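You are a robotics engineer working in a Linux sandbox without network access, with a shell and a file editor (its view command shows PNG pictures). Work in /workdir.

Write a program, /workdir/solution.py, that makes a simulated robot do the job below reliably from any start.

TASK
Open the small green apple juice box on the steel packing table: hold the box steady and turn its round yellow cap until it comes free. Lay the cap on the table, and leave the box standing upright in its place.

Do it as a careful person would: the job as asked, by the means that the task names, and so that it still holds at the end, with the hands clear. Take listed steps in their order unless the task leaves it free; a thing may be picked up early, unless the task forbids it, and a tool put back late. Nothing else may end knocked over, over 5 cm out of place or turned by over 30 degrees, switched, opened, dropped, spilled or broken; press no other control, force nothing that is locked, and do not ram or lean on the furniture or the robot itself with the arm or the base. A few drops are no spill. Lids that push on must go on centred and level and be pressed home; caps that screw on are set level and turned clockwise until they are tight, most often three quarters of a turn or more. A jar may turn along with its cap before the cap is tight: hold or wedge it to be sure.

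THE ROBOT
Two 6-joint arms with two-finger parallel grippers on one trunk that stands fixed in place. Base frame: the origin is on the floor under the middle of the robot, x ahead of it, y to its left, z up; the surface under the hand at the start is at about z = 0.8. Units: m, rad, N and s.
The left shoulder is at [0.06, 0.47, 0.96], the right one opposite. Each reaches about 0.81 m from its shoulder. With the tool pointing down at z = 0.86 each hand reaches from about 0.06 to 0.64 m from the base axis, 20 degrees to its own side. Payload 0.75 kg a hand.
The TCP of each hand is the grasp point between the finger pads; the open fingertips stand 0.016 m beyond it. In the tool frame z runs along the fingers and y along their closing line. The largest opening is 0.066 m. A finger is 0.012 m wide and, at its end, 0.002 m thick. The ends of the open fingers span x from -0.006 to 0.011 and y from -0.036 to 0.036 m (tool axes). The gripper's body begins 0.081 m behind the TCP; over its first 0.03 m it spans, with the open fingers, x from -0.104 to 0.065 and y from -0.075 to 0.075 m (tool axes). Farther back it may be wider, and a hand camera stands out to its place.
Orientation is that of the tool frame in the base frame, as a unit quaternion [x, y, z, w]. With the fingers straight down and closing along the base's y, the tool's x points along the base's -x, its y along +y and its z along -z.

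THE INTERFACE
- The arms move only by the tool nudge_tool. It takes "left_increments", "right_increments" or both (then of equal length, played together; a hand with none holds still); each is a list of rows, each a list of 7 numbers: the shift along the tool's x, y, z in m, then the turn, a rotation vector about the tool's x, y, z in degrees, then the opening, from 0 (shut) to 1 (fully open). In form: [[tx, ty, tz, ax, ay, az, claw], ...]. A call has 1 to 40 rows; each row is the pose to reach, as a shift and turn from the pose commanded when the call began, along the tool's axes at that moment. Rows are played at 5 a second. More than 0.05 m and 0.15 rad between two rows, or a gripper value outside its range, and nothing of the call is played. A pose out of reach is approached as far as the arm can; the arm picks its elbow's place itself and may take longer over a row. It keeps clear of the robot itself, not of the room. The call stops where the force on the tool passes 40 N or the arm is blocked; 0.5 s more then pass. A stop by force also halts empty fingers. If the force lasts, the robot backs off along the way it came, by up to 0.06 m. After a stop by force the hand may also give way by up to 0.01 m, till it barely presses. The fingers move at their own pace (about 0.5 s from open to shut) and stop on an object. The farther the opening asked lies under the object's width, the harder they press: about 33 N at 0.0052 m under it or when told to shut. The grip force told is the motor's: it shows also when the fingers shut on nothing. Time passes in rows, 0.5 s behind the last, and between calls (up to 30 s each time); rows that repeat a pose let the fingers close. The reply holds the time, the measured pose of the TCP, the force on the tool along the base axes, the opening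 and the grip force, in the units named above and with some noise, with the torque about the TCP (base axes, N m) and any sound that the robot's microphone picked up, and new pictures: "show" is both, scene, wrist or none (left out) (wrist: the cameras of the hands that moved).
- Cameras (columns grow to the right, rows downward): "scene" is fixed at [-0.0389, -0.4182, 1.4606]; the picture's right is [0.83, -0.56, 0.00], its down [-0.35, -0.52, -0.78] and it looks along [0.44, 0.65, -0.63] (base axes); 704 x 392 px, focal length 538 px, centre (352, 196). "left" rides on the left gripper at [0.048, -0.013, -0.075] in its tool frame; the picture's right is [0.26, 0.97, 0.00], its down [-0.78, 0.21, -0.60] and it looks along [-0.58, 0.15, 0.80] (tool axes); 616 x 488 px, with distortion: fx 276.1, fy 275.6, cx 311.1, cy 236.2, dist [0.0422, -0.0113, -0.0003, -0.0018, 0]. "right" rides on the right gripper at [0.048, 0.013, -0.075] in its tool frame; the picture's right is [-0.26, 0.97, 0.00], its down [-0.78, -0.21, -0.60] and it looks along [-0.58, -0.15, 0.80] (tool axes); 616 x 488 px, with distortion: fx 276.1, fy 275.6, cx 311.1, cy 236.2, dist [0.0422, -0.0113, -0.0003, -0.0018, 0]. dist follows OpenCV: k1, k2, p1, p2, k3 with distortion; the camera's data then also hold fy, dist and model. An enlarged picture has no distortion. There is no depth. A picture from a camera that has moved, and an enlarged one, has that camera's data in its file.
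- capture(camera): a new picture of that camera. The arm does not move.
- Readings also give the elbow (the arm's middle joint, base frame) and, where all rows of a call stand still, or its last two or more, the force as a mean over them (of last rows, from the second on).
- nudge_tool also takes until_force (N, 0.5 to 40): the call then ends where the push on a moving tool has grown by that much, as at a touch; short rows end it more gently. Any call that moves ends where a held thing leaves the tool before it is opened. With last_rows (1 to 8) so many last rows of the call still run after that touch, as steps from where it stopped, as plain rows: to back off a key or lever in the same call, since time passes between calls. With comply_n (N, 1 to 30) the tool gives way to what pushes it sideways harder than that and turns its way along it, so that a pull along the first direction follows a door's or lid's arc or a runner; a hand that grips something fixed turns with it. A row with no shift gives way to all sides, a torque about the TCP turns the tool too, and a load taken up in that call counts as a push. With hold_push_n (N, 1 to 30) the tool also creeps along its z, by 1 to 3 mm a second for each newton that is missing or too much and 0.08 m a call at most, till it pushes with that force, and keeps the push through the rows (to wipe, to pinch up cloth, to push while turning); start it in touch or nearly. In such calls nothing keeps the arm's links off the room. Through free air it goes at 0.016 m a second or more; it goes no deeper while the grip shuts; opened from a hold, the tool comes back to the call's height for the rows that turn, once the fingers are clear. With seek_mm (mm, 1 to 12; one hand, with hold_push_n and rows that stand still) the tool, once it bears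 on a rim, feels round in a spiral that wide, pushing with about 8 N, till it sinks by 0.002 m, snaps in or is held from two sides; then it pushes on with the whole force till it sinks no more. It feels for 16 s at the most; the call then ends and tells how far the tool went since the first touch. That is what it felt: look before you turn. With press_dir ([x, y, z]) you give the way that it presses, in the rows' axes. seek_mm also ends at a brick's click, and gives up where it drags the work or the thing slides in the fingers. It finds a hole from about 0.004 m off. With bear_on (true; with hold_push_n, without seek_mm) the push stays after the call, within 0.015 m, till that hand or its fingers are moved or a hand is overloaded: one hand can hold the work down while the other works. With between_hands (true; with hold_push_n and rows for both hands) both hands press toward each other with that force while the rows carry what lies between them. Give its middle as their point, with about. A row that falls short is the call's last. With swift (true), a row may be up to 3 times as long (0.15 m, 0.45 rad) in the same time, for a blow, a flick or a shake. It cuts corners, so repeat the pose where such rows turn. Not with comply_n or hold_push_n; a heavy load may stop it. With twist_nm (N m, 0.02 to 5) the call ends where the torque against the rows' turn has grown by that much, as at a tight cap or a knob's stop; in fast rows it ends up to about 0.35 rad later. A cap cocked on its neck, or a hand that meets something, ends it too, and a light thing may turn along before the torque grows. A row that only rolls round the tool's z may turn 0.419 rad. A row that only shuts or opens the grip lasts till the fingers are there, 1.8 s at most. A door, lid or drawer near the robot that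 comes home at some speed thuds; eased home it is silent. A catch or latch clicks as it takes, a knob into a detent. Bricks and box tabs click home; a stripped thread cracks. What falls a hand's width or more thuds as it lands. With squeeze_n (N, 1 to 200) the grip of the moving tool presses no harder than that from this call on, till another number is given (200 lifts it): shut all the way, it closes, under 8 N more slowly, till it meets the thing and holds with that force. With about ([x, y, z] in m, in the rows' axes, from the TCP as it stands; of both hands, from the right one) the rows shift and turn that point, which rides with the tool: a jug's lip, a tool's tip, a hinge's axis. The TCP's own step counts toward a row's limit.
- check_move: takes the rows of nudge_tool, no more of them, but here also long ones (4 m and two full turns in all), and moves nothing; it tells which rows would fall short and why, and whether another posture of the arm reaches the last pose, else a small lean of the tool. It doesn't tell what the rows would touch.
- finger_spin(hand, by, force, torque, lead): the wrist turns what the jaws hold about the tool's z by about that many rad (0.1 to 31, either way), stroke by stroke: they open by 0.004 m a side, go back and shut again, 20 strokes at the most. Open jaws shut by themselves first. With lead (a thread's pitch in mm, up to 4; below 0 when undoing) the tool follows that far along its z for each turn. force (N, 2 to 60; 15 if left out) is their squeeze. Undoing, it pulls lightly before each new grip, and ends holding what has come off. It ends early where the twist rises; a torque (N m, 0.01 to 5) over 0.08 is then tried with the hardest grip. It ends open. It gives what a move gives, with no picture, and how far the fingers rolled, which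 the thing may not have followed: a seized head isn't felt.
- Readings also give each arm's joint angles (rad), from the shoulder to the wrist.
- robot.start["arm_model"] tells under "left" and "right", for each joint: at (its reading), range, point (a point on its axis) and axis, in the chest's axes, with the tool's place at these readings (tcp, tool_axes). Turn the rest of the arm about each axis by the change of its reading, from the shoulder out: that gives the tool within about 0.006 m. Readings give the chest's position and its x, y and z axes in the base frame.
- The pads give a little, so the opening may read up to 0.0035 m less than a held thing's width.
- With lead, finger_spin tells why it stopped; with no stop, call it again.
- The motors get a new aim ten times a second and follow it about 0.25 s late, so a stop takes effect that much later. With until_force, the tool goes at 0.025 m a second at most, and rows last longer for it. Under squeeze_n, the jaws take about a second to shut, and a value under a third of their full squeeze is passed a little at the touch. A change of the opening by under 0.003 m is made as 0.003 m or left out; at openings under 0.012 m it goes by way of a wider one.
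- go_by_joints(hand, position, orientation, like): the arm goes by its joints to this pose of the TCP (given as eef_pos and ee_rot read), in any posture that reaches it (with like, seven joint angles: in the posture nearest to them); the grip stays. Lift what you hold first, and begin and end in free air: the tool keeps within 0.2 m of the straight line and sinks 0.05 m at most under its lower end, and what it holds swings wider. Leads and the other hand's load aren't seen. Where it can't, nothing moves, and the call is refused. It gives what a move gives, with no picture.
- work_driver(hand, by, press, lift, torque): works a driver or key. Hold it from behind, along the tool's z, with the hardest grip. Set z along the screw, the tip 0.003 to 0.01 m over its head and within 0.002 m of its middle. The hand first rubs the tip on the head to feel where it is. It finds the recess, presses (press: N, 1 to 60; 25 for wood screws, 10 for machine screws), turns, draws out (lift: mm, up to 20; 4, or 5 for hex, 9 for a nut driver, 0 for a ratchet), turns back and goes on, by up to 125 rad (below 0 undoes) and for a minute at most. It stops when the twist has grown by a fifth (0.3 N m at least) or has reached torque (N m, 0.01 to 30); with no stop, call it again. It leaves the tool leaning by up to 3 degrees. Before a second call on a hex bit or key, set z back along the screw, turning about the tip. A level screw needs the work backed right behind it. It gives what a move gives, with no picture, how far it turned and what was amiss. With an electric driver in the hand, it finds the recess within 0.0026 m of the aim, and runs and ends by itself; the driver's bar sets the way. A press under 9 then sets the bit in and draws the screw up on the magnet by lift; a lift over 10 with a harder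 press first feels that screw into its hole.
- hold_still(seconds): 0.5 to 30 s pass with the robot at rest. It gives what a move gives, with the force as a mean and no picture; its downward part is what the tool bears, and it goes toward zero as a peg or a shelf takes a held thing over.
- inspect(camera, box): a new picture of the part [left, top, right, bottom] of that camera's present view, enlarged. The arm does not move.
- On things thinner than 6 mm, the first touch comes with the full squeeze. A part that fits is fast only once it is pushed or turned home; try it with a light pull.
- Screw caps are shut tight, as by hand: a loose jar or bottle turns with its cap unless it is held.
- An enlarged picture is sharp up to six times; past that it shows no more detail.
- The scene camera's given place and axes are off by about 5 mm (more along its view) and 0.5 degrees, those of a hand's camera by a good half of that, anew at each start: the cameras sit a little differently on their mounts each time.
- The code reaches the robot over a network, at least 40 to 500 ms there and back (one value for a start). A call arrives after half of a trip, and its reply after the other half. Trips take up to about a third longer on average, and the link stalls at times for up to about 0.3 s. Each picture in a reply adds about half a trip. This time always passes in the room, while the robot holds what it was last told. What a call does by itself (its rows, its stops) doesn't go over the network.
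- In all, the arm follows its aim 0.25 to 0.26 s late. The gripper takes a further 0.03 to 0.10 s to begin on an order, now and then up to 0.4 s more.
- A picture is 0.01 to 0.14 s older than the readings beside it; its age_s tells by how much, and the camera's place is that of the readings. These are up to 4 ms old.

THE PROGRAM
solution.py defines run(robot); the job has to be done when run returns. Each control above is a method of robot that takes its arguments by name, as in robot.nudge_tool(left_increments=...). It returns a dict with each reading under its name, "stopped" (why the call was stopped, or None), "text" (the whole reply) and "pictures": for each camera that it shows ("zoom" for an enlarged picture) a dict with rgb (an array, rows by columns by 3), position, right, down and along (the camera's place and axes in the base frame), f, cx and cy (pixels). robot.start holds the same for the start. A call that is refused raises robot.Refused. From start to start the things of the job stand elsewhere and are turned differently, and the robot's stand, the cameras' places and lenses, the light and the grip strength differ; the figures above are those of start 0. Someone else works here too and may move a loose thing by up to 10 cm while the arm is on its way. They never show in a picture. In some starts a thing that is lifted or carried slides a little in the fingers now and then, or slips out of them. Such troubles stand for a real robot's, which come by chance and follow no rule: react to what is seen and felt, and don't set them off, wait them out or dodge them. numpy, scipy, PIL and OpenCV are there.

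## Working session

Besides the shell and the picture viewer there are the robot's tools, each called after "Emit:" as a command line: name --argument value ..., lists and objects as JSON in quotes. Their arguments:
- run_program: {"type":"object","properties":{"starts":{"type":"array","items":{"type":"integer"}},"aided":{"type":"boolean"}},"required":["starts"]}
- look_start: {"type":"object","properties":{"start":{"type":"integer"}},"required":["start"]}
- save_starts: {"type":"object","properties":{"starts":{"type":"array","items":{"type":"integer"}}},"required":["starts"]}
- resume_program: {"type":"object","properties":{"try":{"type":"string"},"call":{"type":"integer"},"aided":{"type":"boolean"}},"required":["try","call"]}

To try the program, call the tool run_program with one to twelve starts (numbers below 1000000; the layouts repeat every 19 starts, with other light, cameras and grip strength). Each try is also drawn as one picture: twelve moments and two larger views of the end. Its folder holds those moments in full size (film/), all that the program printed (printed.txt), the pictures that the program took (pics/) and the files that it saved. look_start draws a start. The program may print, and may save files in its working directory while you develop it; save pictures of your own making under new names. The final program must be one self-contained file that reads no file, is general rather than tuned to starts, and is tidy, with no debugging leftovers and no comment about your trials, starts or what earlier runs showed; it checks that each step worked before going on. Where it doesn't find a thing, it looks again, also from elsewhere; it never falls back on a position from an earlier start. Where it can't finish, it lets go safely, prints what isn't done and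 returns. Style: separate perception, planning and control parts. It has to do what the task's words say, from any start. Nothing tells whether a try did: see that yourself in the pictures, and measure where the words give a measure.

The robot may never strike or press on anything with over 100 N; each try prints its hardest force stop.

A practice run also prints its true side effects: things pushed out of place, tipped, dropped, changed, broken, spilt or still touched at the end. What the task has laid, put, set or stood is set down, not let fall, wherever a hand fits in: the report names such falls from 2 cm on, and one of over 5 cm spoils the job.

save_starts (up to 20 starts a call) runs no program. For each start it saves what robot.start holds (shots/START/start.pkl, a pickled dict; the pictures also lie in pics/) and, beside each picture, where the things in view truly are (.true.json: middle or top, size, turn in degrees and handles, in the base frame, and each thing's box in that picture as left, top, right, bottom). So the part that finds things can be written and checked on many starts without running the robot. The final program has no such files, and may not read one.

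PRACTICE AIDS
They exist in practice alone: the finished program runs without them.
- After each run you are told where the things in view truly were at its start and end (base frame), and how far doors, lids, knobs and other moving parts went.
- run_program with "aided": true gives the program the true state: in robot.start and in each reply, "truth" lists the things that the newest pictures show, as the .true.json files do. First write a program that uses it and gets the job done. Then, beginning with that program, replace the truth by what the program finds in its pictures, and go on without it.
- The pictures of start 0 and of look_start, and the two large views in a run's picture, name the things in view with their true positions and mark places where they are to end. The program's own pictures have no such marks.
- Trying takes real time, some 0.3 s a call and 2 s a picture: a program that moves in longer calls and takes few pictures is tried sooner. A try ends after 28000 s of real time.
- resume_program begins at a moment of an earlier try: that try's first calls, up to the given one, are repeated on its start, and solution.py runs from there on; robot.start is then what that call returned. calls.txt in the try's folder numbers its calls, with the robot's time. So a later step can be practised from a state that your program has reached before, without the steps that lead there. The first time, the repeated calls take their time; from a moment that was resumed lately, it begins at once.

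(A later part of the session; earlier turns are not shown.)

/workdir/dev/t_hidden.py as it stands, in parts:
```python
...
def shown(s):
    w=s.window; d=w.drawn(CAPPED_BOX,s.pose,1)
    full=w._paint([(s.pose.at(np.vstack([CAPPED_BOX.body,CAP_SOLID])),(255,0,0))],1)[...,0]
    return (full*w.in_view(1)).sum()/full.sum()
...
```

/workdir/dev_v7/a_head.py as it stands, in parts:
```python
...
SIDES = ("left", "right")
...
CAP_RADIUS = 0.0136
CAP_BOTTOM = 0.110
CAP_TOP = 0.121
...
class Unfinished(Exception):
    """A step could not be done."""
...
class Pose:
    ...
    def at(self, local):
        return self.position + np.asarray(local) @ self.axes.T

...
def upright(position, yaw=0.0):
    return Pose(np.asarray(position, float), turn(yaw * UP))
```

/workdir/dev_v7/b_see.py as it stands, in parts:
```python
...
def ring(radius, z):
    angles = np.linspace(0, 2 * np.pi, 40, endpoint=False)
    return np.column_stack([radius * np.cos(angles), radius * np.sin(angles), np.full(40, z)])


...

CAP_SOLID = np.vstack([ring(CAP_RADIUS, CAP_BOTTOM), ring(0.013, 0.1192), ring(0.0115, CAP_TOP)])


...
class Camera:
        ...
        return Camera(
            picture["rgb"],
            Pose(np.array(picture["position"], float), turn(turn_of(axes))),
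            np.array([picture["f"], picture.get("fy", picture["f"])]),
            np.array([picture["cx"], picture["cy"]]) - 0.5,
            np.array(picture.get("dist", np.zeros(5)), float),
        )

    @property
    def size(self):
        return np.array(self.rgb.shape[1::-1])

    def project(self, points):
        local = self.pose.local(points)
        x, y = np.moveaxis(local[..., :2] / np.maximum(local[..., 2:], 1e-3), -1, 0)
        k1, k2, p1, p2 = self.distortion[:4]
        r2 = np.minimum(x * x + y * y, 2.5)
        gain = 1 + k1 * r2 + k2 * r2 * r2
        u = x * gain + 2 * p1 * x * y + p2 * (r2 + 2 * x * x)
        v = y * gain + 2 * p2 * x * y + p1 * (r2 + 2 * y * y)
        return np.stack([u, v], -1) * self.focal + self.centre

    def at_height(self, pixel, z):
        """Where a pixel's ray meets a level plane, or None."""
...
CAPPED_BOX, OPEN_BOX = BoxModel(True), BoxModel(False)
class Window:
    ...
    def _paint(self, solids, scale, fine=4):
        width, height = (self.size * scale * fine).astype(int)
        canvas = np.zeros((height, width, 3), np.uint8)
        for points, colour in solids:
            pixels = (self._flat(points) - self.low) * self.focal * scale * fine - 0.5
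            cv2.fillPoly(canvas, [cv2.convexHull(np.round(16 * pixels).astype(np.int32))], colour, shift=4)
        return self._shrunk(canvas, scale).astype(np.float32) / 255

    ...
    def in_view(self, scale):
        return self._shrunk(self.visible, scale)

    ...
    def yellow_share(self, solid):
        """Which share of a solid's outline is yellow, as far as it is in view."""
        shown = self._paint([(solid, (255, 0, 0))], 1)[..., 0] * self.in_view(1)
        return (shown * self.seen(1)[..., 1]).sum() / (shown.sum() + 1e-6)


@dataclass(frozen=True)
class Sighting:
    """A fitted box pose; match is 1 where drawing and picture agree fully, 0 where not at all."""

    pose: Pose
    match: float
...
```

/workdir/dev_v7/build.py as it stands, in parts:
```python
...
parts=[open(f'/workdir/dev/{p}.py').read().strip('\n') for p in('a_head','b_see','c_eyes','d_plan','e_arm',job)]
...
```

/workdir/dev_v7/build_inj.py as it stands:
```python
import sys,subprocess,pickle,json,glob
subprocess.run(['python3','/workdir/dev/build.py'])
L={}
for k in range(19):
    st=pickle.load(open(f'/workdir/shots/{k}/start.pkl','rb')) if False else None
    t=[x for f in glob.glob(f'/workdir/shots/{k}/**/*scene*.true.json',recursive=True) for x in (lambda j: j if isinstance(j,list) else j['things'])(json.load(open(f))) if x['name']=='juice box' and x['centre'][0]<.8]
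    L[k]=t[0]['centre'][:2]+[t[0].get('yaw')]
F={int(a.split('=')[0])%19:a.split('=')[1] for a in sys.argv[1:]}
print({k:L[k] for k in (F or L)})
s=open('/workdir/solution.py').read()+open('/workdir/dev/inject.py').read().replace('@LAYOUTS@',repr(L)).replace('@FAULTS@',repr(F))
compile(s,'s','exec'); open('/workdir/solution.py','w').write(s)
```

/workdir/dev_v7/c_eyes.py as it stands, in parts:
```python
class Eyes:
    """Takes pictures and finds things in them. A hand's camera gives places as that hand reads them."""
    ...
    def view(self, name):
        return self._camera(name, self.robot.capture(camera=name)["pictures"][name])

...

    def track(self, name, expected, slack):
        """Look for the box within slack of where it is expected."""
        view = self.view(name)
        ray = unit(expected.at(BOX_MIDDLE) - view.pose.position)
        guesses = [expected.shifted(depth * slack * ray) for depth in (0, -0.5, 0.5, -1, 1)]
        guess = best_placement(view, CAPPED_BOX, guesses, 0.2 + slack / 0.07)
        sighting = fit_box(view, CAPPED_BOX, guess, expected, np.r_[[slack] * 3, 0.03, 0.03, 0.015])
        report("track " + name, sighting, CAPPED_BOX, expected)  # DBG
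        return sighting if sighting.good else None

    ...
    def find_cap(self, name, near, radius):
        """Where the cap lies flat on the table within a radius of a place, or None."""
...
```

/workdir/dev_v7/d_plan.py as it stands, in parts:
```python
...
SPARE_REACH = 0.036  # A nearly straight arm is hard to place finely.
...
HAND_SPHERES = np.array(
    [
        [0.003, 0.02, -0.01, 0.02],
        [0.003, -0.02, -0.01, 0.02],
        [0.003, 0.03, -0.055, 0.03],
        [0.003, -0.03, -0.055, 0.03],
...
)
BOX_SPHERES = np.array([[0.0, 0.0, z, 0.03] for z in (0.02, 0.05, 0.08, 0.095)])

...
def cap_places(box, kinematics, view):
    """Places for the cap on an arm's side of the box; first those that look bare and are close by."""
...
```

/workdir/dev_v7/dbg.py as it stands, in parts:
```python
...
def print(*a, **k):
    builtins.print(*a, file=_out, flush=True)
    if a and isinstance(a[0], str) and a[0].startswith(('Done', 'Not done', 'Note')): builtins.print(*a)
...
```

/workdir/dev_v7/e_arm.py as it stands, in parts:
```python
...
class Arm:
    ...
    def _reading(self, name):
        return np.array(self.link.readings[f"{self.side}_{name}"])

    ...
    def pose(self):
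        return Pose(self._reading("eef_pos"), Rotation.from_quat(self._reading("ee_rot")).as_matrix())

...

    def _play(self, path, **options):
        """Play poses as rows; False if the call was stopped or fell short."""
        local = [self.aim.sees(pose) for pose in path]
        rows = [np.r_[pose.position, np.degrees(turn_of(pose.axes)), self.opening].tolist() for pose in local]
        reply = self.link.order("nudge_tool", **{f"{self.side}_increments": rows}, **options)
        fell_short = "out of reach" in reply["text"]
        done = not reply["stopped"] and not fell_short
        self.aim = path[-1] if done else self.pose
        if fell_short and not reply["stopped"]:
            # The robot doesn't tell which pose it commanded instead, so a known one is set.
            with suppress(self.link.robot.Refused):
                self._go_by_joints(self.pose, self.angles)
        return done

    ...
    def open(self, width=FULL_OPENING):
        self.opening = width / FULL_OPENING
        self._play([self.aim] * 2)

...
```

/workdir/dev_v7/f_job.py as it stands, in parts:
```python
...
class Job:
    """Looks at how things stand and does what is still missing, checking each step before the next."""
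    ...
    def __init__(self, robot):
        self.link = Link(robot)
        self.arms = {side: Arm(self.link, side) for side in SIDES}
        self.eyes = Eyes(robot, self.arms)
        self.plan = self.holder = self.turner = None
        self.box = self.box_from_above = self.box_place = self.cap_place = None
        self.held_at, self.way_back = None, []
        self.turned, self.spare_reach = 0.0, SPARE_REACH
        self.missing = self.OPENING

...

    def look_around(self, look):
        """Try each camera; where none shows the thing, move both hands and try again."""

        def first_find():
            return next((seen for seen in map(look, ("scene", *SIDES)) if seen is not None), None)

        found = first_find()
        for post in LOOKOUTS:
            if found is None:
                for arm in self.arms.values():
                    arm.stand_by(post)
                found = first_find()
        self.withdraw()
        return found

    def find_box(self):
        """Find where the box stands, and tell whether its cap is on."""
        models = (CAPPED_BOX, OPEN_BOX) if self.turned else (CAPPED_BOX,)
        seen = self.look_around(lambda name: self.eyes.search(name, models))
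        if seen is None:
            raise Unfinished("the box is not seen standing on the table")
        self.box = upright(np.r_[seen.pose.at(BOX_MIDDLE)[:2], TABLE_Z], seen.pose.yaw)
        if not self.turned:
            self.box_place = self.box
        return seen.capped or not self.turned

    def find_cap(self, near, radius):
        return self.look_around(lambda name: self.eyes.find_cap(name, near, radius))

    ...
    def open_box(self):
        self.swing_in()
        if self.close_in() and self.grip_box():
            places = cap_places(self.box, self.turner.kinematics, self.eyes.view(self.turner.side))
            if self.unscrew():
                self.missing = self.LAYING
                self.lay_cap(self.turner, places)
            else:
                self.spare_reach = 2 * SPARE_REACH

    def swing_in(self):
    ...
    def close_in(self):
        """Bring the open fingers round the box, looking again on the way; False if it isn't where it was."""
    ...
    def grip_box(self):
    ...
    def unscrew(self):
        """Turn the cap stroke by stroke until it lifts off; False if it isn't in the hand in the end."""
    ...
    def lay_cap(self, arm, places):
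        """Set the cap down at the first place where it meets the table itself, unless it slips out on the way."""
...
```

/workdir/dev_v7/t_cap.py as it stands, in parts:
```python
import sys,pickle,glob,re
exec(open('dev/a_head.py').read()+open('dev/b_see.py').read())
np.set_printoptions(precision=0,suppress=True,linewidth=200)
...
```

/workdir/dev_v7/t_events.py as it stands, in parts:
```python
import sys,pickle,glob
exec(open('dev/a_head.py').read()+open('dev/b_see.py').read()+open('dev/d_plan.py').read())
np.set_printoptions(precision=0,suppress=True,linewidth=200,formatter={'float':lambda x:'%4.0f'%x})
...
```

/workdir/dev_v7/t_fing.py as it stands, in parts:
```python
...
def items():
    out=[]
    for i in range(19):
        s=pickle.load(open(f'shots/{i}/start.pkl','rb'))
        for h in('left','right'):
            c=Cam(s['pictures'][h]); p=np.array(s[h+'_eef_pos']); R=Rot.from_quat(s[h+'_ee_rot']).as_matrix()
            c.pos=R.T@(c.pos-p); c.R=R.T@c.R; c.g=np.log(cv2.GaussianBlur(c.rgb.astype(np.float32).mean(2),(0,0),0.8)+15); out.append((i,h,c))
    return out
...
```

View /tmp/m.png

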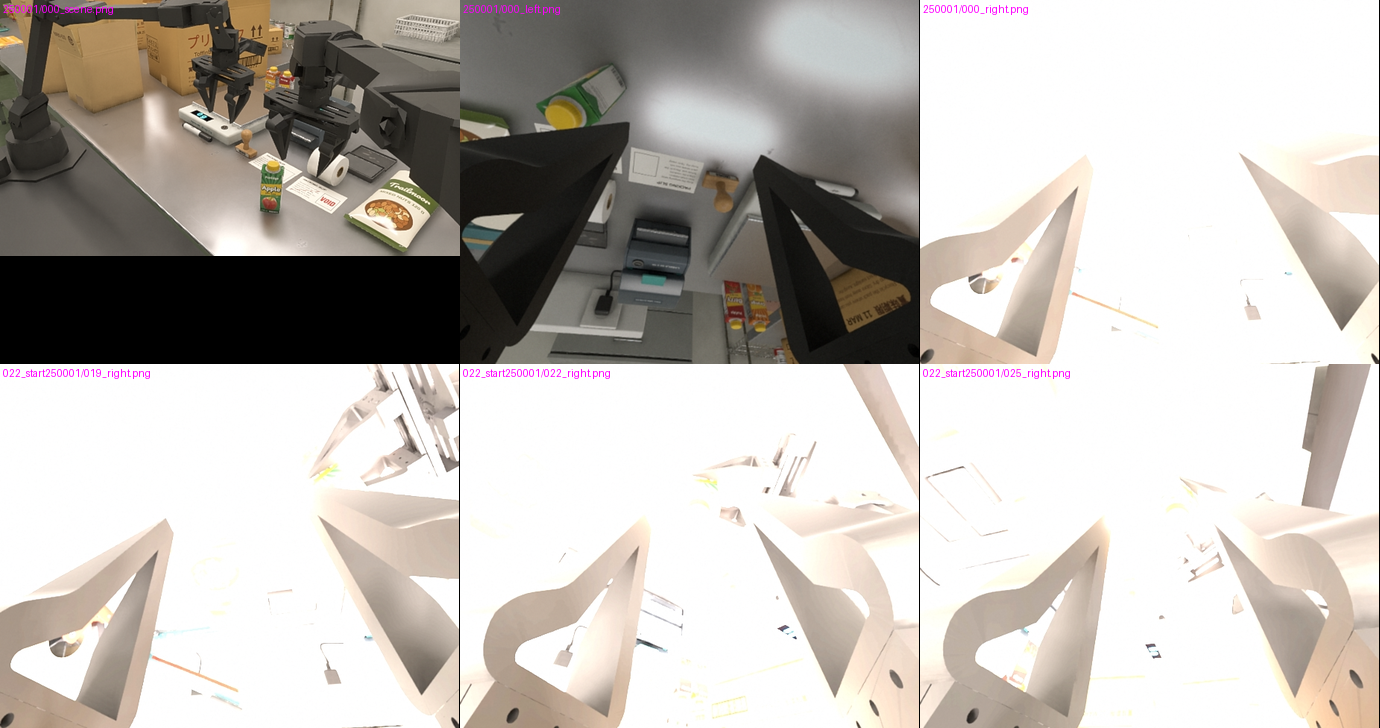

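```bash
cd /workdir && python3 - <<'EOF'
import re
def sub(path, old, new):
    s=open(path).read(); assert s.count(old)==1,(path,old,s.count(old)); open(path,'w').write(s.replace(old,new))

sub('dev/b_see.py','''CAP_SOLID = np.vstack([ring(CAP_RADIUS, CAP_BOTTOM), ring(0.013, 0.1192), ring(0.0115, CAP_TOP)])
''','''def ball(middle, radius):
    return middle + radius * np.vstack([ring(np.cos(rise), np.sin(rise))[::4] for rise in np.linspace(-1.4, 1.4, 5)])


CAP_SOLID = np.vstack([ring(CAP_RADIUS, CAP_BOTTOM), ring(0.013, 0.1192), ring(0.0115, CAP_TOP)])
''')
sub('dev/b_see.py','''        return (shown * self.seen(1)[..., 1]).sum() / (shown.sum() + 1e-6)
''','''        return (shown * self.seen(1)[..., 1]).sum() / (shown.sum() + 1e-6)

    def open_share(self, solid, blockers):
        """Which share of a solid's outline is in view, with further blockers in front of it."""
        whole = self._paint([(solid, (255, 0, 0))], 1)[..., 0]
        hidden = self._paint([(blocker, (255, 0, 0)) for blocker in blockers], 1)[..., 0]
        return (whole * self.in_view(1) * (1 - hidden)).sum() / (whole.sum() + 1e-6)
''')
sub('dev/c_eyes.py','''    def track(self, name, expected, slack):''','''    def search_in_the_open(self, name, models):
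        """A box that is partly behind an arm can seem turned, so only one in full view counts."""
        seen = self.search(name, models)
        arms = [solid for side, arm in self.arms.items() if side != name for solid in arm.solids]
        if seen is not None: print("open share %.2f" % seen.window.open_share(seen.pose.at(CAPPED_BOX.body), arms))  # DBG
        return seen if seen and seen.window.open_share(seen.pose.at(CAPPED_BOX.body), arms) > 0.8 else None

    def track(self, name, expected, slack):''')
sub('dev/d_plan.py','''BOX_SPHERES =''','''LINK_RADIUS = 0.05
BOX_SPHERES =''')
sub('dev/e_arm.py','''    def _play(self, path, **options):''','''    @property
    def solids(self):
        """Hulls of the upper arm, the forearm and the hand's parts."""
        hand = self.pose.at(HAND_SPHERES[:, :3])
        joints = [ball(joint, LINK_RADIUS) for joint in (self.kinematics.shoulder, self._reading("elbow"), hand[-1])]
        return np.vstack(joints[:2]), np.vstack(joints[1:]), *map(ball, hand, HAND_SPHERES[:, 3])

    def _play(self, path, **options):''')
sub('dev/f_job.py','''    def look_around(self, look):
        """Try each camera; where none shows the thing, move both hands and try again."""

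        def first_find():
            return next((seen for seen in map(look, ("scene", *SIDES)) if seen is not None), None)
''','''    def look_around(self, look, cameras):
        """Try these cameras; where none shows the thing, move both hands and try again."""

        def first_find():
            return next((seen for seen in map(look, cameras) if seen is not None), None)
''')
sub('dev/f_job.py','''        """Find where the box stands, and tell whether its cap is on."""
        models = (CAPPED_BOX, OPEN_BOX) if self.turned else (CAPPED_BOX,)
        seen = self.look_around(lambda name: self.eyes.search(name, models))
        if seen is None:
            raise Unfinished("the box is not seen standing on the table")
''','''        """Find where the box stands, and tell whether its cap is on. After two misses the hands look first."""
        models = (CAPPED_BOX, OPEN_BOX) if self.turned else (CAPPED_BOX,)
        for cameras in (SIDES, ["scene"]) if self.misses % 3 == 2 else (["scene"], SIDES):
            seen = self.look_around(lambda name: self.eyes.search_in_the_open(name, models), cameras)
            if seen is not None:
                break
        else:
            raise Unfinished("the box is not seen standing on the table")
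''')
sub('dev/f_job.py','''self.eyes.find_cap(name, near, radius))''','''self.eyes.find_cap(name, near, radius), ("scene", *SIDES))''')
sub('dev/f_job.py','''        self.turned, self.spare_reach = 0.0, SPARE_REACH
''','''        self.turned, self.spare_reach, self.misses = 0.0, SPARE_REACH, 0
''')
sub('dev/f_job.py','''        if self.close_in() and self.grip_box():
            places = cap_places(self.box, self.turner.kinematics, self.eyes.view(self.turner.side))
            if self.unscrew():
                self.missing = self.LAYING
                self.lay_cap(self.turner, places)
            else:
                self.spare_reach = 2 * SPARE_REACH
''','''        if not (self.close_in() and self.grip_box()):
            self.misses += 1
            return
        self.misses = 0
        places = cap_places(self.box, self.turner.kinematics, self.eyes.view(self.turner.side))
        if self.unscrew():
            self.missing = self.LAYING
            self.lay_cap(self.turner, places)
        else:
            self.spare_reach = 2 * SPARE_REACH
''')
EOF
cat >> dev/inject.py <<'EOF'
_inject3 = _inject
def _inject(fault):
    if fault.startswith('yaw'):
        deg = float(fault.split(':')[1]); olds = Eyes.search
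        def search(self, name, *a):
            s = olds(self, name, *a)
            if s is not None and name == 'scene' and not self.__dict__.get('gripped'):
                print('Note: INJECTED yaw'); s = replace(s, pose=upright(s.pose.position, s.pose.yaw + np.radians(deg)))
            return s
        Eyes.search = search
        oldg = Job.grip_box
        def grip(self):
            self.eyes.gripped = ok = oldg(self); return ok
        Job.grip_box = grip
    else: _inject3(fault)
EOF
python3 dev/build_inj.py 600020=yaw:60 600021=yaw:-35 600028=blind; python3 -c "
for s in (830018,600092,600090,600014,600037,600019,600020,600021,600028): print(s,s%19)"
```

```text
1438 lines
{0: [0.319, -0.011, -63.0], 1: [0.339, -0.035, -162.0], 8: [0.241, 0.058, 73.0]}
830018 3
600092 15
600090 13
600014 13
600037 17
600019 18
600020 0
600021 1
600028 8
```

Emit:
run_program --starts '[830018,600092,600090,600037,600020,600021,600028]' --aided true

```text
start 830018: the program ran to its end; ended at 301 s after 168 calls; force stops 0; side effects: none; picture: runs/061_start830018/film.png
truly, at the start (base frame, m): juice box middle [0.424, 0.078, 0.859], turned -153.0 degrees; lid middle [0.424, 0.078, 0.916], turned -153.0 degrees; void slip middle [0.51, -0.07, 0.8], its own corners [[0.468, -0.01, 0.8], [0.477, -0.135, 0.8], [0.552, -0.13, 0.8], [0.543, -0.005, 0.8]], 100% lying open; rubber stamp middle [0.51, 0.17, 0.839], turned -90.0 degrees; tare key middle [0.517, 0.27, 0.841], slid to -0.0 (shut 0.0, open 0.002); label roll middle [0.58, -0.05, 0.838], turned -90.0 degrees; packing slip middle [0.52, 0.07, 0.8], turned -90.0 degrees; marker pen middle [0.472, 0.35, 0.809], turned -90.0 degrees; nut bag middle [0.6, -0.23, 0.815]; print key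 middle [0.677, 0.055, 0.89], slid to -0.0 (shut 0.0, open 0.002)
truly, at the end (base frame, m): juice box middle [0.424, 0.078, 0.859], turned -153.0 degrees; lid middle [0.424, 0.078, 0.916], turned -153.0 degrees; void slip middle [0.51, -0.07, 0.8], its own corners [[0.468, -0.01, 0.8], [0.477, -0.135, 0.8], [0.552, -0.13, 0.8], [0.543, -0.005, 0.8]], 100% lying open; rubber stamp middle [0.51, 0.17, 0.839], turned -90.0 degrees; tare key middle [0.517, 0.27, 0.841], slid to -0.0 (shut 0.0, open 0.002); label roll middle [0.58, -0.05, 0.838], turned -90.0 degrees; packing slip middle [0.52, 0.07, 0.8], turned -90.0 degrees; marker pen middle [0.472, 0.35, 0.809], turned -90.0 degrees; nut bag middle [0.6, -0.23, 0.815]; print key middle [0.677, 0.055, 0.89], slid to -0.0 (shut 0.0, open 0.002)
truly, parts that move: tare key slides from 0 (shut) to 2 (open) mm: -0 at the start, -0 to -0 on the way, -0 at the end; print key slides from 0 (shut) to 2 (open) mm: -0 at the start, -0 to -0 on the way, -0 at the end; tape gun roll turns from 0 (shut) to 360 (open) degrees: -0 at the start, -0 to -0 on the way, -0 at the end; tape gun roller turns from 0 (shut) to 360 (open) degrees: 0 at the start, 0 to 0 on the way, 0 at the end; sealer arm turns from -22 (shut) to 1 (open) degrees: -22 at the start, -22 to -22 on the way, -22 at the end; sealer timer dial turns from -90 (shut) to 90 (open) degrees: 30 at the start, 30 to 30 on the way, 30 at the end
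Not done: opening the box and laying its cap on the table (repeated attempts failed).

start 600092: the program ran to its end; ended at 153 s after 105 calls; force stops 0; side effects: none; picture: runs/061_start600092/film.png
truly, at the start (base frame, m): juice box middle [0.445, -0.107, 0.859], turned 45.0 degrees; lid middle [0.445, -0.107, 0.916], turned 45.0 degrees; void slip middle [0.56, -0.12, 0.8], its own corners [[0.518, -0.06, 0.8], [0.527, -0.185, 0.8], [0.602, -0.18, 0.8], [0.593, -0.055, 0.8]], 100% lying open; rubber stamp middle [0.56, 0.12, 0.839], turned -90.0 degrees; nut bag middle [0.65, -0.28, 0.815]; tare key middle [0.567, 0.22, 0.841], slid to -0.0 (shut 0.0, open 0.002); packing slip middle [0.57, 0.02, 0.8], turned -90.0 degrees; label roll middle [0.63, -0.1, 0.838], turned -90.0 degrees; marker pen middle [0.522, 0.3, 0.809], turned -90.0 degrees; tape gun roll middle [0.625, -0.59, 0.888], turned to -0.0 degrees (shut 0.0, open 360.0)
truly, at the end (base frame, m): juice box middle [0.447, -0.112, 0.859], turned 44.0 degrees; lid middle [0.354, -0.245, 0.805], turned -111.0 degrees; void slip middle [0.56, -0.12, 0.8], its own corners [[0.518, -0.06, 0.8], [0.527, -0.185, 0.8], [0.602, -0.18, 0.8], [0.593, -0.055, 0.8]], 100% lying open; rubber stamp middle [0.56, 0.12, 0.839], turned -90.0 degrees; nut bag middle [0.65, -0.28, 0.815]; tare key middle [0.567, 0.22, 0.841], slid to -0.0 (shut 0.0, open 0.002); packing slip middle [0.57, 0.02, 0.8], turned -90.0 degrees; label roll middle [0.63, -0.1, 0.838], turned -90.0 degrees; marker pen middle [0.522, 0.3, 0.809], turned -90.0 degrees; tape gun roll middle [0.625, -0.59, 0.888], turned to -0.0 degrees (shut 0.0, open 360.0)
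truly, parts that move: tare key slides from 0 (shut) to 2 (open) mm: -0 at the start, -0 to -0 on the way, -0 at the end; tape gun roll turns from 0 (shut) to 360 (open) degrees: -0 at the start, -0 to -0 on the way, -0 at the end; print key slides from 0 (shut) to 2 (open) mm: -0 at the start, -0 to -0 on the way, -0 at the end; tape gun roller turns from 0 (shut) to 360 (open) degrees: 0 at the start, 0 to 0 on the way, 0 at the end; printer lid turns from 0 (shut) to 100 (open) degrees: -0 at the start, -0 to -0 on the way, -0 at the end
Done: the box stands open in its place and its cap lies on the table.

start 600090: the program ran to its end; ended at 174 s after 109 calls; force stops 0; side effects: none; picture: runs/061_start600090/film.png
truly, at the start (base frame, m): juice box middle [0.338, -0.115, 0.859], turned -137.0 degrees; lid middle [0.338, -0.115, 0.916], turned -137.0 degrees; rubber stamp middle [0.51, 0.07, 0.839], turned -90.0 degrees; packing slip middle [0.52, -0.03, 0.8], turned -90.0 degrees; tare key middle [0.517, 0.17, 0.841], slid to -0.0 (shut 0.0, open 0.002); void slip middle [0.51, -0.17, 0.8], its own corners [[0.468, -0.11, 0.8], [0.477, -0.235, 0.8], [0.552, -0.23, 0.8], [0.543, -0.105, 0.8]], 100% lying open; nut bag middle [0.6, -0.33, 0.815]; label roll middle [0.58, -0.15, 0.838], turned -90.0 degrees; marker pen middle [0.472, 0.25, 0.809], turned -90.0 degrees; print key middle [0.677, -0.045, 0.89], slid to -0.0 (shut 0.0, open 0.002); tape gun roll middle [0.575, -0.64, 0.888], turned to -0.0 degrees (shut 0.0, open 360.0); sealer arm middle [0.78, -0.428, 0.917], turned to -22.0 degrees (shut -22.0, open 1.0); tape gun roller middle [0.518, -0.64, 0.812], turned to 0.0 degrees (shut 0.0, open 360.0); ink pad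 middle [0.715, -0.185, 0.808], turned -90.0 degrees
truly, at the end (base frame, m): juice box middle [0.339, -0.118, 0.859], turned -138.0 degrees; rubber stamp middle [0.51, 0.07, 0.839], turned -90.0 degrees; lid middle [0.394, -0.254, 0.805], turned 60.0 degrees; packing slip middle [0.52, -0.03, 0.8], turned -90.0 degrees; tare key middle [0.517, 0.17, 0.841], slid to -0.0 (shut 0.0, open 0.002); void slip middle [0.51, -0.17, 0.8], its own corners [[0.468, -0.11, 0.8], [0.477, -0.235, 0.8], [0.552, -0.23, 0.8], [0.543, -0.105, 0.8]], 100% lying open; nut bag middle [0.6, -0.33, 0.815]; label roll middle [0.58, -0.15, 0.838], turned -90.0 degrees; marker pen middle [0.472, 0.25, 0.809], turned -90.0 degrees; print key middle [0.677, -0.045, 0.89], slid to -0.0 (shut 0.0, open 0.002); tape gun roll middle [0.575, -0.64, 0.888], turned to -0.0 degrees (shut 0.0, open 360.0); sealer arm middle [0.78, -0.428, 0.917], turned to -22.0 degrees (shut -22.0, open 1.0); ink pad middle [0.715, -0.185, 0.808], turned -90.0 degrees; tape gun roller middle [0.518, -0.64, 0.812], turned to 0.0 degrees (shut 0.0, open 360.0)
truly, parts that move: tare key slides from 0 (shut) to 2 (open) mm: -0 at the start, -0 to -0 on the way, -0 at the end; print key slides from 0 (shut) to 2 (open) mm: -0 at the start, -0 to -0 on the way, -0 at the end; tape gun roll turns from 0 (shut) to 360 (open) degrees: -0 at the start, -0 to -0 on the way, -0 at the end; sealer arm turns from -22 (shut) to 1 (open) degrees: -22 at the start, -22 to -22 on the way, -22 at the end; tape gun roller turns from 0 (shut) to 360 (open) degrees: 0 at the start, 0 to 0 on the way, 0 at the end; printer lid turns from 0 (shut) to 100 (open) degrees: -0 at the start, -0 to -0 on the way, -0 at the end
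Done: the box stands open in its place and its cap lies on the table.

start 600037: the program ran to its end; ended at 141 s after 115 calls; force stops 0; side effects: none; picture: runs/061_start600037/film.png
truly, at the start (base frame, m): juice box middle [0.432, 0.06, 0.859], turned -106.0 degrees; lid middle [0.432, 0.06, 0.916], turned -106.0 degrees; tare key middle [0.517, 0.22, 0.841], slid to -0.0 (shut 0.0, open 0.002); marker pen middle [0.472, 0.3, 0.809], turned -90.0 degrees; rubber stamp middle [0.51, 0.12, 0.839], turned -90.0 degrees; void slip middle [0.51, -0.12, 0.8], its own corners [[0.468, -0.06, 0.8], [0.477, -0.185, 0.8], [0.552, -0.18, 0.8], [0.543, -0.055, 0.8]], 100% lying open; packing slip middle [0.52, 0.02, 0.8], turned -90.0 degrees; label roll middle [0.58, -0.1, 0.838], turned -90.0 degrees; parcel scale middle [0.638, 0.3, 0.826], turned -90.0 degrees; print key middle [0.677, 0.005, 0.89], slid to -0.0 (shut 0.0, open 0.002); label printer middle [0.727, 0.04, 0.844], turned -90.0 degrees; long parcel carton right flap middle [0.397, 0.661, 1.049], turned to 0.0 degrees (shut 90.0, open -10.0)
truly, at the end (base frame, m): juice box middle [0.433, 0.06, 0.859], turned -105.0 degrees; lid middle [0.35, 0.216, 0.805], turned -85.0 degrees; tare key middle [0.517, 0.22, 0.841], slid to -0.0 (shut 0.0, open 0.002); marker pen middle [0.472, 0.3, 0.809], turned -90.0 degrees; rubber stamp middle [0.51, 0.12, 0.839], turned -90.0 degrees; void slip middle [0.51, -0.12, 0.8], its own corners [[0.468, -0.06, 0.8], [0.477, -0.185, 0.8], [0.552, -0.18, 0.8], [0.543, -0.055, 0.8]], 100% lying open; packing slip middle [0.52, 0.02, 0.8], turned -90.0 degrees; label roll middle [0.58, -0.1, 0.838], turned -90.0 degrees; parcel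 scale middle [0.638, 0.3, 0.826], turned -90.0 degrees; print key middle [0.677, 0.005, 0.89], slid to -0.0 (shut 0.0, open 0.002); long parcel carton right flap middle [0.397, 0.661, 1.049], turned to 0.0 degrees (shut 90.0, open -10.0)
truly, parts that move: tare key slides from 0 (shut) to 2 (open) mm: -0 at the start, -0 to -0 on the way, -0 at the end; print key slides from 0 (shut) to 2 (open) mm: -0 at the start, -0 to -0 on the way, -0 at the end; long parcel carton right flap turns from 90 (shut) to -10 (open) degrees: 0 at the start, 0 to 0 on the way, 0 at the end; long parcel carton front flap turns from 90 (shut) to -10 (open) degrees: -10 at the start, -10 to -10 on the way, -10 at the end; tape gun roll turns from 0 (shut) to 360 (open) degrees: -0 at the start, -0 to -0 on the way, -0 at the end; tape gun roller turns from 0 (shut) to 360 (open) degrees: 0 at the start, 0 to 0 on the way, 0 at the end; sealer arm turns from -22 (shut) to 1 (open) degrees: -22 at the start, -22 to -22 on the way, -22 at the end; printer lid turns from 0 (shut) to 100 (open) degrees: -0 at the start, -0 to -0 on the way, -0 at the end
Done: the box stands open in its place and its cap lies on the table.

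start 600020: the program ran to its end; ended at 179 s after 112 calls; force stops 0; side effects: none; picture: runs/061_start600020/film.png
truly, at the start (base frame, m): juice box middle [0.319, -0.011, 0.859], turned -63.0 degrees; lid middle [0.319, -0.011, 0.916], turned -63.0 degrees; tare key middle [0.517, 0.17, 0.841], slid to -0.0 (shut 0.0, open 0.002); rubber stamp middle [0.51, 0.07, 0.839], turned -90.0 degrees; void slip middle [0.51, -0.17, 0.8], its own corners [[0.468, -0.11, 0.8], [0.477, -0.235, 0.8], [0.552, -0.23, 0.8], [0.543, -0.105, 0.8]], 100% lying open; marker pen middle [0.472, 0.25, 0.809], turned -90.0 degrees; label roll middle [0.58, -0.15, 0.838], turned -90.0 degrees; packing slip middle [0.52, -0.03, 0.8], turned -90.0 degrees; nut bag middle [0.6, -0.33, 0.815]; print key middle [0.677, -0.045, 0.89], slid to -0.0 (shut 0.0, open 0.002)
truly, at the end (base frame, m): juice box middle [0.325, -0.014, 0.859], turned -62.0 degrees; lid middle [0.349, -0.153, 0.805], turned 165.0 degrees; tare key middle [0.517, 0.17, 0.841], slid to -0.0 (shut 0.0, open 0.002); rubber stamp middle [0.51, 0.07, 0.839], turned -90.0 degrees; marker pen middle [0.472, 0.25, 0.809], turned -90.0 degrees; void slip middle [0.51, -0.17, 0.8], its own corners [[0.468, -0.11, 0.8], [0.477, -0.235, 0.8], [0.552, -0.23, 0.8], [0.543, -0.105, 0.8]], 100% lying open; label roll middle [0.58, -0.15, 0.838], turned -90.0 degrees; packing slip middle [0.52, -0.03, 0.8], turned -90.0 degrees; print key middle [0.677, -0.045, 0.89], slid to -0.0 (shut 0.0, open 0.002); nut bag middle [0.6, -0.33, 0.815]
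truly, parts that move: tare key slides from 0 (shut) to 2 (open) mm: -0 at the start, -0 to -0 on the way, -0 at the end; print key slides from 0 (shut) to 2 (open) mm: -0 at the start, -0 to -0 on the way, -0 at the end; printer lid turns from 0 (shut) to 100 (open) degrees: -0 at the start, -0 to -0 on the way, -0 at the end
Note: fault yaw:60
Note: INJECTED yaw
Note: INJECTED yaw
Note: INJECTED yaw
Note: INJECTED yaw
Note: INJECTED yaw
Done: the box stands open in its place and its cap lies on the table.

start 600021: the program ran to its end; ended at 117 s after 91 calls; force stops 0; side effects: none; picture: runs/061_start600021/film.png
truly, at the start (base frame, m): juice box middle [0.339, -0.035, 0.859], turned -162.0 degrees; lid middle [0.339, -0.035, 0.916], turned -162.0 degrees; tare key middle [0.567, 0.17, 0.841], slid to -0.0 (shut 0.0, open 0.002); rubber stamp middle [0.56, 0.07, 0.839], turned -90.0 degrees; marker pen middle [0.522, 0.25, 0.809], turned -90.0 degrees; packing slip middle [0.57, -0.03, 0.8], turned -90.0 degrees; void slip middle [0.56, -0.17, 0.8], its own corners [[0.518, -0.11, 0.8], [0.527, -0.235, 0.8], [0.602, -0.23, 0.8], [0.593, -0.105, 0.8]], 100% lying open; label roll middle [0.63, -0.15, 0.838], turned -90.0 degrees; parcel scale middle [0.688, 0.25, 0.826], turned -90.0 degrees
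truly, at the end (base frame, m): juice box middle [0.337, -0.05, 0.859], turned -176.0 degrees; tare key middle [0.567, 0.17, 0.841], slid to -0.0 (shut 0.0, open 0.002); rubber stamp middle [0.56, 0.07, 0.839], turned -90.0 degrees; marker pen middle [0.522, 0.25, 0.809], turned -90.0 degrees; lid middle [0.351, -0.207, 0.805], turned 14.0 degrees; packing slip middle [0.57, -0.03, 0.8], turned -90.0 degrees; void slip middle [0.56, -0.17, 0.8], its own corners [[0.518, -0.11, 0.8], [0.527, -0.235, 0.8], [0.602, -0.23, 0.8], [0.593, -0.105, 0.8]], 100% lying open; parcel scale middle [0.688, 0.25, 0.826], turned -90.0 degrees; label roll middle [0.63, -0.15, 0.838], turned -90.0 degrees; print key middle [0.727, -0.045, 0.89], slid to -0.0 (shut 0.0, open 0.002)
truly, parts that move: tare key slides from 0 (shut) to 2 (open) mm: -0 at the start, -0 to -0 on the way, -0 at the end; print key slides from 0 (shut) to 2 (open) mm: -0 at the start, -0 to -0 on the way, -0 at the end
Note: fault yaw:-35
Note: INJECTED yaw
Note: INJECTED yaw
Done: the box stands open in its place and its cap lies on the table.

start 600028: the program ran to its end; ended at 169 s after 130 calls; force stops 0; side effects: none; picture: runs/061_start600028/film.png
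truly, at the start (base frame, m): juice box middle [0.241, 0.058, 0.859], turned 73.0 degrees; lid middle [0.241, 0.058, 0.916], turned 73.0 degrees; tare key middle [0.517, 0.27, 0.841], slid to -0.0 (shut 0.0, open 0.002); rubber stamp middle [0.51, 0.17, 0.839], turned -90.0 degrees; marker pen middle [0.472, 0.35, 0.809], turned -90.0 degrees; void slip middle [0.51, -0.07, 0.8], its own corners [[0.468, -0.01, 0.8], [0.477, -0.135, 0.8], [0.552, -0.13, 0.8], [0.543, -0.005, 0.8]], 100% lying open; label roll middle [0.58, -0.05, 0.838], turned -90.0 degrees; packing slip middle [0.52, 0.07, 0.8], turned -90.0 degrees; parcel scale middle [0.638, 0.35, 0.826], turned -90.0 degrees; nut bag middle [0.6, -0.23, 0.815]; print key middle [0.677, 0.055, 0.89], slid to -0.0 (shut 0.0, open 0.002); ink pad middle [0.715, -0.085, 0.808], turned -90.0 degrees; label printer middle [0.727, 0.09, 0.844], turned -90.0 degrees; printer lid middle [0.763, 0.09, 0.903], turned to -0.0 degrees (shut 0.0, open 100.0); label roll middle [0.762, 0.09, 0.847], turned -90.0 degrees
truly, at the end (base frame, m): juice box middle [0.244, 0.062, 0.859], turned 73.0 degrees; tare key middle [0.517, 0.27, 0.841], slid to -0.0 (shut 0.0, open 0.002); lid middle [0.397, 0.193, 0.805], turned 86.0 degrees; rubber stamp middle [0.51, 0.17, 0.839], turned -90.0 degrees; void slip middle [0.51, -0.07, 0.8], its own corners [[0.468, -0.01, 0.8], [0.477, -0.135, 0.8], [0.552, -0.13, 0.8], [0.543, -0.005, 0.8]], 100% lying open; marker pen middle [0.472, 0.35, 0.809], turned -90.0 degrees; label roll middle [0.58, -0.05, 0.838], turned -90.0 degrees; packing slip middle [0.52, 0.07, 0.8], turned -90.0 degrees; parcel scale middle [0.638, 0.35, 0.826], turned -90.0 degrees; nut bag middle [0.6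, -0.23, 0.815]; print key middle [0.677, 0.055, 0.89], slid to -0.0 (shut 0.0, open 0.002); ink pad middle [0.715, -0.085, 0.808], turned -90.0 degrees; label printer middle [0.727, 0.09, 0.844], turned -90.0 degrees; printer lid middle [0.763, 0.09, 0.903], turned to -0.0 degrees (shut 0.0, open 100.0); label roll middle [0.762, 0.09, 0.847], turned -90.0 degrees
truly, parts that move: tare key slides from 0 (shut) to 2 (open) mm: -0 at the start, -0 to -0 on the way, -0 at the end; print key slides from 0 (shut) to 2 (open) mm: -0 at the start, -0 to -0 on the way, -0 at the end; printer lid turns from 0 (shut) to 100 (open) degrees: -0 at the start, -0 to -0 on the way, -0 at the end; tape gun roll turns from 0 (shut) to 360 (open) degrees: -0 at the start, -0 to -0 on the way, -0 at the end; tape gun roller turns from 0 (shut) to 360 (open) degrees: 0 at the start, 0 to 0 on the way, 0 at the end; sealer arm turns from -22 (shut) to 1 (open) degrees: -22 at the start, -22 to -22 on the way, -22 at the end; long parcel carton right flap turns from 90 (shut) to -10 (open) degrees: 0 at the start, 0 to 0 on the way, 0 at the end
Note: fault blind
Done: the box stands open in its place and its cap lies on the table.
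```

```bash
cd /workdir && grep -v '^   #' runs/061_start830018/debug.txt | cut -c1-190 | head -60; grep '^   #' runs/061_start830018/debug.txt | cut -c1-150 | sed -n 1,30p
```

```text
      TRUTH juice box [0.424, 0.078, 0.859] yaw -153.0 tilt 0 lid [0.424, 0.078, 0.916] yaw -153.0 tilt 0
mount left [-3.2  0.7 -0.5]
mount right [ 2.5 -1.6 -5. ]
search scene capped True #2: mid [427.6  61.1 880. ] yaw 146.8 lean [-0. -0.] match 0.90 
open share 0.00
search scene capped True #9: mid [427.6  60.7 880. ] yaw 30.2 lean [-0.   0.1] match 0.90 
open share 0.13
search left capped True #16: mid [436.3  96.6 873.1] yaw 26.7 lean [-0.7 -3. ] match 0.92 
open share 0.55
search left capped True #21: mid [433.   93.1 864.2] yaw 30.5 lean [-1.9 -2.3] match 0.94 
open share 1.00
Plan(holder='right', turner='left', heading=np.float64(0.5327612733986484), shift=array([-0.,  0., -0.])) shift mm 0.0
search scene capped True #26: mid [427.2  61.  880. ] yaw 104.1 lean [0. 0.] match 0.82 
search scene capped True #30: mid [427.1  61.1 880. ] yaw 104.5 lean [0. 0.] match 0.82 
open share 0.00
search scene capped True #37: mid [427.6  60.6 880. ] yaw 30.4 lean [-0.   0.1] match 0.90 
open share 0.13
search left capped True #44: mid [432.   96.6 880.3] yaw 25.4 lean [-0.9 -0.8] match 0.23 
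search left capped True #49: mid [433.9  91.5 862.8] yaw 30.2 lean [-1.7 -2.6] match 0.94 
open share 1.00
Plan(holder='right', turner='left', heading=np.float64(0.5266702653824851), shift=array([-0.,  0., -0.])) shift mm 0.0
search scene capped True #54: mid [427.5  61.1 880. ] yaw 148.4 lean [-0. -0.] match 0.90 
search left capped False #58: mid [433.3  96.3 877.9] yaw 23.1 lean [-0.6 -0.8] match 0.13 
search left capped True #63: mid [433.8  91.9 862.7] yaw 30.3 lean [-1.7 -2.5] match 0.94 
open share 1.00
Plan(holder='right', turner='left', heading=np.float64(0.5292686261993742), shift=array([-0.,  0., -0.])) shift mm 0.0
search scene capped True #68: mid [427.6  61.1 880. ] yaw 145.6 lean [-0. -0.] match 0.89 
search scene capped True #72: mid [427.6  61.1 880. ] yaw 145.5 lean [-0. -0.] match 0.90 
open share 0.00
search scene capped True #79: mid [427.6  60.6 880. ] yaw 30.3 lean [-0.   0.1] match 0.89 
open share 0.11
search left capped True #86: mid [434.2  97.1 875.8] yaw 25.8 lean [-1.1 -2.7] match 0.91 
open share 0.44
search left capped True #91: mid [433.9  92.2 863. ] yaw 30.3 lean [-1.6 -2.6] match 0.94 
open share 1.00
Plan(holder='right', turner='left', heading=np.float64(0.5286151352911483), shift=array([-0.,  0., -0.])) shift mm 0.0
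search scene capped True #96: mid [427.2  61.1 880. ] yaw 103.8 lean [0. 0.] match 0.82 
search scene capped True #100: mid [427.2  61.2 880. ] yaw 104.8 lean [ 0. -0.] match 0.82 
open share 0.00
search scene capped True #107: mid [427.6  60.6 880. ] yaw 30.2 lean [-0.   0.1] match 0.89 
open share 0.11
search left capped True #114: mid [432.8  96.2 878.8] yaw 25.1 lean [-0.8 -1. ] match 0.22 
search left capped True #119: mid [432.9  92.4 863.4] yaw 30.0 lean [-1.6 -2.4] match 0.94 
open share 1.00
Plan(holder='right', turner='left', heading=np.float64(0.5240674166352846), shift=array([-0.,  0., -0.])) shift mm 0.0
search scene capped True #124: mid [427.6  61.1 880. ] yaw 144.6 lean [-0. -0.] match 0.89 
search left capped True #128: mid [430.9  98.4 881.1] yaw 27.2 lean [-2.6 -2.6] match 0.88 
open share 0.42
search left capped True #133: mid [433.6  91.6 863.1] yaw 29.8 lean [-1.6 -2.5] match 0.94 
open share 1.00
Plan(holder='right', turner='left', heading=np.float64(0.520232826673626), shift=array([-0.,  0., -0.])) shift mm 0.0
search scene capped True #138: mid [427.6  61.1 880. ] yaw 145.5 lean [-0. -0.] match 0.89 
search scene capped True #142: mid [427.6  61.1 880. ] yaw 145.4 lean [-0. -0.] match 0.89 
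open share 0.00
search scene capped True #149: mid [427.6  60.7 880. ] yaw 30.5 lean [-0.   0.1] match 0.90 
open share 0.12
search left capped True #156: mid [433.8  97.4 876.6] yaw 25.9 lean [-1.  -2.9] match 0.92 
open share 0.53
search left capped True #161: mid [433.7  91.8 862.8] yaw 30.1 lean [-1.5 -2.6] match 0.94 
open share 1.00
   #3 t4.4 nudge l n11  p[ 199.8  360.6 1084.6] F[ 6.3 -7.4  7. ] M[-0.15, -0.26, 0.01] w65.9 g0 q6 -0.64 
   #4 t7.8 nudge r n13  p[ 197.  -362.3 1083.9] F[5.8 6.3 7.5] M[0.12, -0.39, -0.04] w65.9 g0 q6 -0.65 
   #6 t10.6 nudge l n8  p[ 379.6  363.6 1079.7] F[-12.9   3.8  -7.9] M[0.01, -0.29, 0.06] w65.9 g0 q6 -1.00 
   #7 t13.0 nudge r n8  p[ 383.2 -360.5 1078.6] F[-11.8  -2.9  -8.6] M[0.21, -0.25, -0.07] w65.9 g0 q6 -0.99 
   #10 t16.0 nudge l n5  p[ 280.5  363.8 1085. ] F[11.8 -4.1  6.3] M[-0.24, -0.26, -0.04] w65.9 g0 q6 -0.34 
   #11 t17.8 nudge r n5  p[ 277.6 -363.  1084.9] F[10.3  4.3  5.7] M[0.23, -0.27, 0.0] w65.9 g0 q6 -0.34 
   #13 t20.5 nudge l n8  p[ 301.   178.8 1107.4] F[-9.  13.3 -9.7] M[-0.12, -0.26, -0.02] w65.9 g0 q6 0.88 
   #14 t23.9 nudge r n13  p[ 277.1  -62.3 1049.7] F[ -9.  -17.6  -9.8] M[0.23, -0.27, 0.03] w65.9 g0 q6 1.08 
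   #18 t28.7 nudge l n11  p[ 201.8  358.2 1085.2] F[ 6.1 -7.3  5.8] M[-0.25, -0.25, 0.01] w65.9 g0 q6 -0.64 
   #19 t32.1 nudge r n13  p[ 196.5 -361.8 1085.1] F[6.2 7.2 6.5] M[0.11, -0.33, -0.07] w65.9 g0 q6 -0.65 
   #22 t37.0 nudge l n11  p[ 305.7  183.2 1109.6] F[-10.   11.2 -10.8] M[-0.22, -0.21, -0.01] w65.9 g0 q6 0.86 
   #23 t40.4 nudge r n13  p[ 280.9  -61.9 1049.1] F[ -9.2 -17.5  -9.7] M[0.23, -0.21, -0.01] w65.9 g0 q6 1.07 
   #24 t44.2 go_by r n0  p[299.6  16.  968.3] F[ 4.8 15.6 -6.4] M[-0.02, 0.12, 0.35] w65.9 g0 q6 -1.02 
   #27 t46.5 nudge r n1  p[298.8  17.8 981.7] F[ 0.3 -0.6 -7.5] M[0.0, -0.25, -0.2] w65.9 g0 q6 -1.11 
   #28 t50.2 go_by r n0  p[ 280.7  -64.3 1042. ] F[-10.1 -18.   -9.4] M[0.32, -0.06, 0.02] w65.9 g0 q6 1.06 
   #31 t54.4 nudge l n11  p[ 199.3  359.2 1084.8] F[ 7.  -7.4  6.6] M[-0.16, -0.25, 0.03] w65.9 g0 q6 -0.63 
   #32 t57.8 nudge r n13  p[ 196.4 -358.5 1084.6] F[6.9 6.6 5.8] M[0.14, -0.33, -0.03] w65.9 g0 q6 -0.62 
   #34 t60.6 nudge l n8  p[ 380.1  362.1 1075.7] F[-13.4   3.2  -7.3] M[-0.01, 0.02, 0.06] w65.9 g0 q6 -0.99 
   #35 t63.0 nudge r n8  p[ 382.1 -362.  1073.3] F[-12.   -3.2  -7.4] M[-0.14, 0.23, -0.03] w65.9 g0 q6 -0.98 
   #38 t66.0 nudge l n5  p[ 279.8  364.7 1084.2] F[11.3 -4.3  6.3] M[-0.16, -0.26, 0.0] w65.9 g0 q6 -0.34 
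   #39 t67.8 nudge r n5  p[ 281.2 -360.9 1082.6] F[10.2  3.4  5.3] M[0.19, -0.32, 0.02] w65.9 g0 q6 -0.33 
   #41 t71.5 nudge r n13  p[ 282.3  -67.1 1043.9] F[ -9.4 -17.5  -8.8] M[0.2, -0.25, -0.01] w65.9 g0 q6 1.06 
   #42 t73.9 nudge l n8  p[ 302.9  178.9 1110.9] F[-8.9 12.  -9.8] M[-0.13, -0.27, 0.01] w65.9 g0 q6 0.88 
   #46 t78.6 nudge l n11  p[ 201.2  357.9 1083.5] F[ 6.7 -6.4  6.1] M[-0.14, -0.31, 0.05] w65.9 g0 q6 -0.64 
   #47 t82.1 nudge r n13  p[ 197.  -363.2 1083.2] F[6.1 6.1 6.6] M[0.27, -0.24, 0.01] w65.9 g0 q6 -0.63 
   #50 t87.1 nudge r n13  p[ 281.6  -62.3 1040.7] F[ -8.7 -18.5  -9.5] M[0.21, -0.26, 0.0] w65.9 g0 q6 1.07 
   #51 t90.1 nudge l n11  p[ 304.7  184.6 1106.6] F[ -9.2  11.8 -10.5] M[-0.14, -0.27, 0.0] w65.9 g0 q6 0.86 
   #52 t93.9 go_by r n0  p[300.4  15.  969. ] F[ 4.3 14.6 -5.4] M[-0.02, 0.15, 0.35] w65.9 g0 q6 -1.03 
   #55 t96.1 nudge r n1  p[298.4  18.8 984.3] F[ 0.5 -1.7 -8. ] M[0.0, -0.23, -0.16] w65.9 g0 q6 -1.11 
   #56 t99.8 go_by r n0  p[ 280.8  -64.  1042.3] F[-10.2 -18.3  -9.7] M[0.32, -0.06, 0.04] w65.9 g0 q6 1.06 
```

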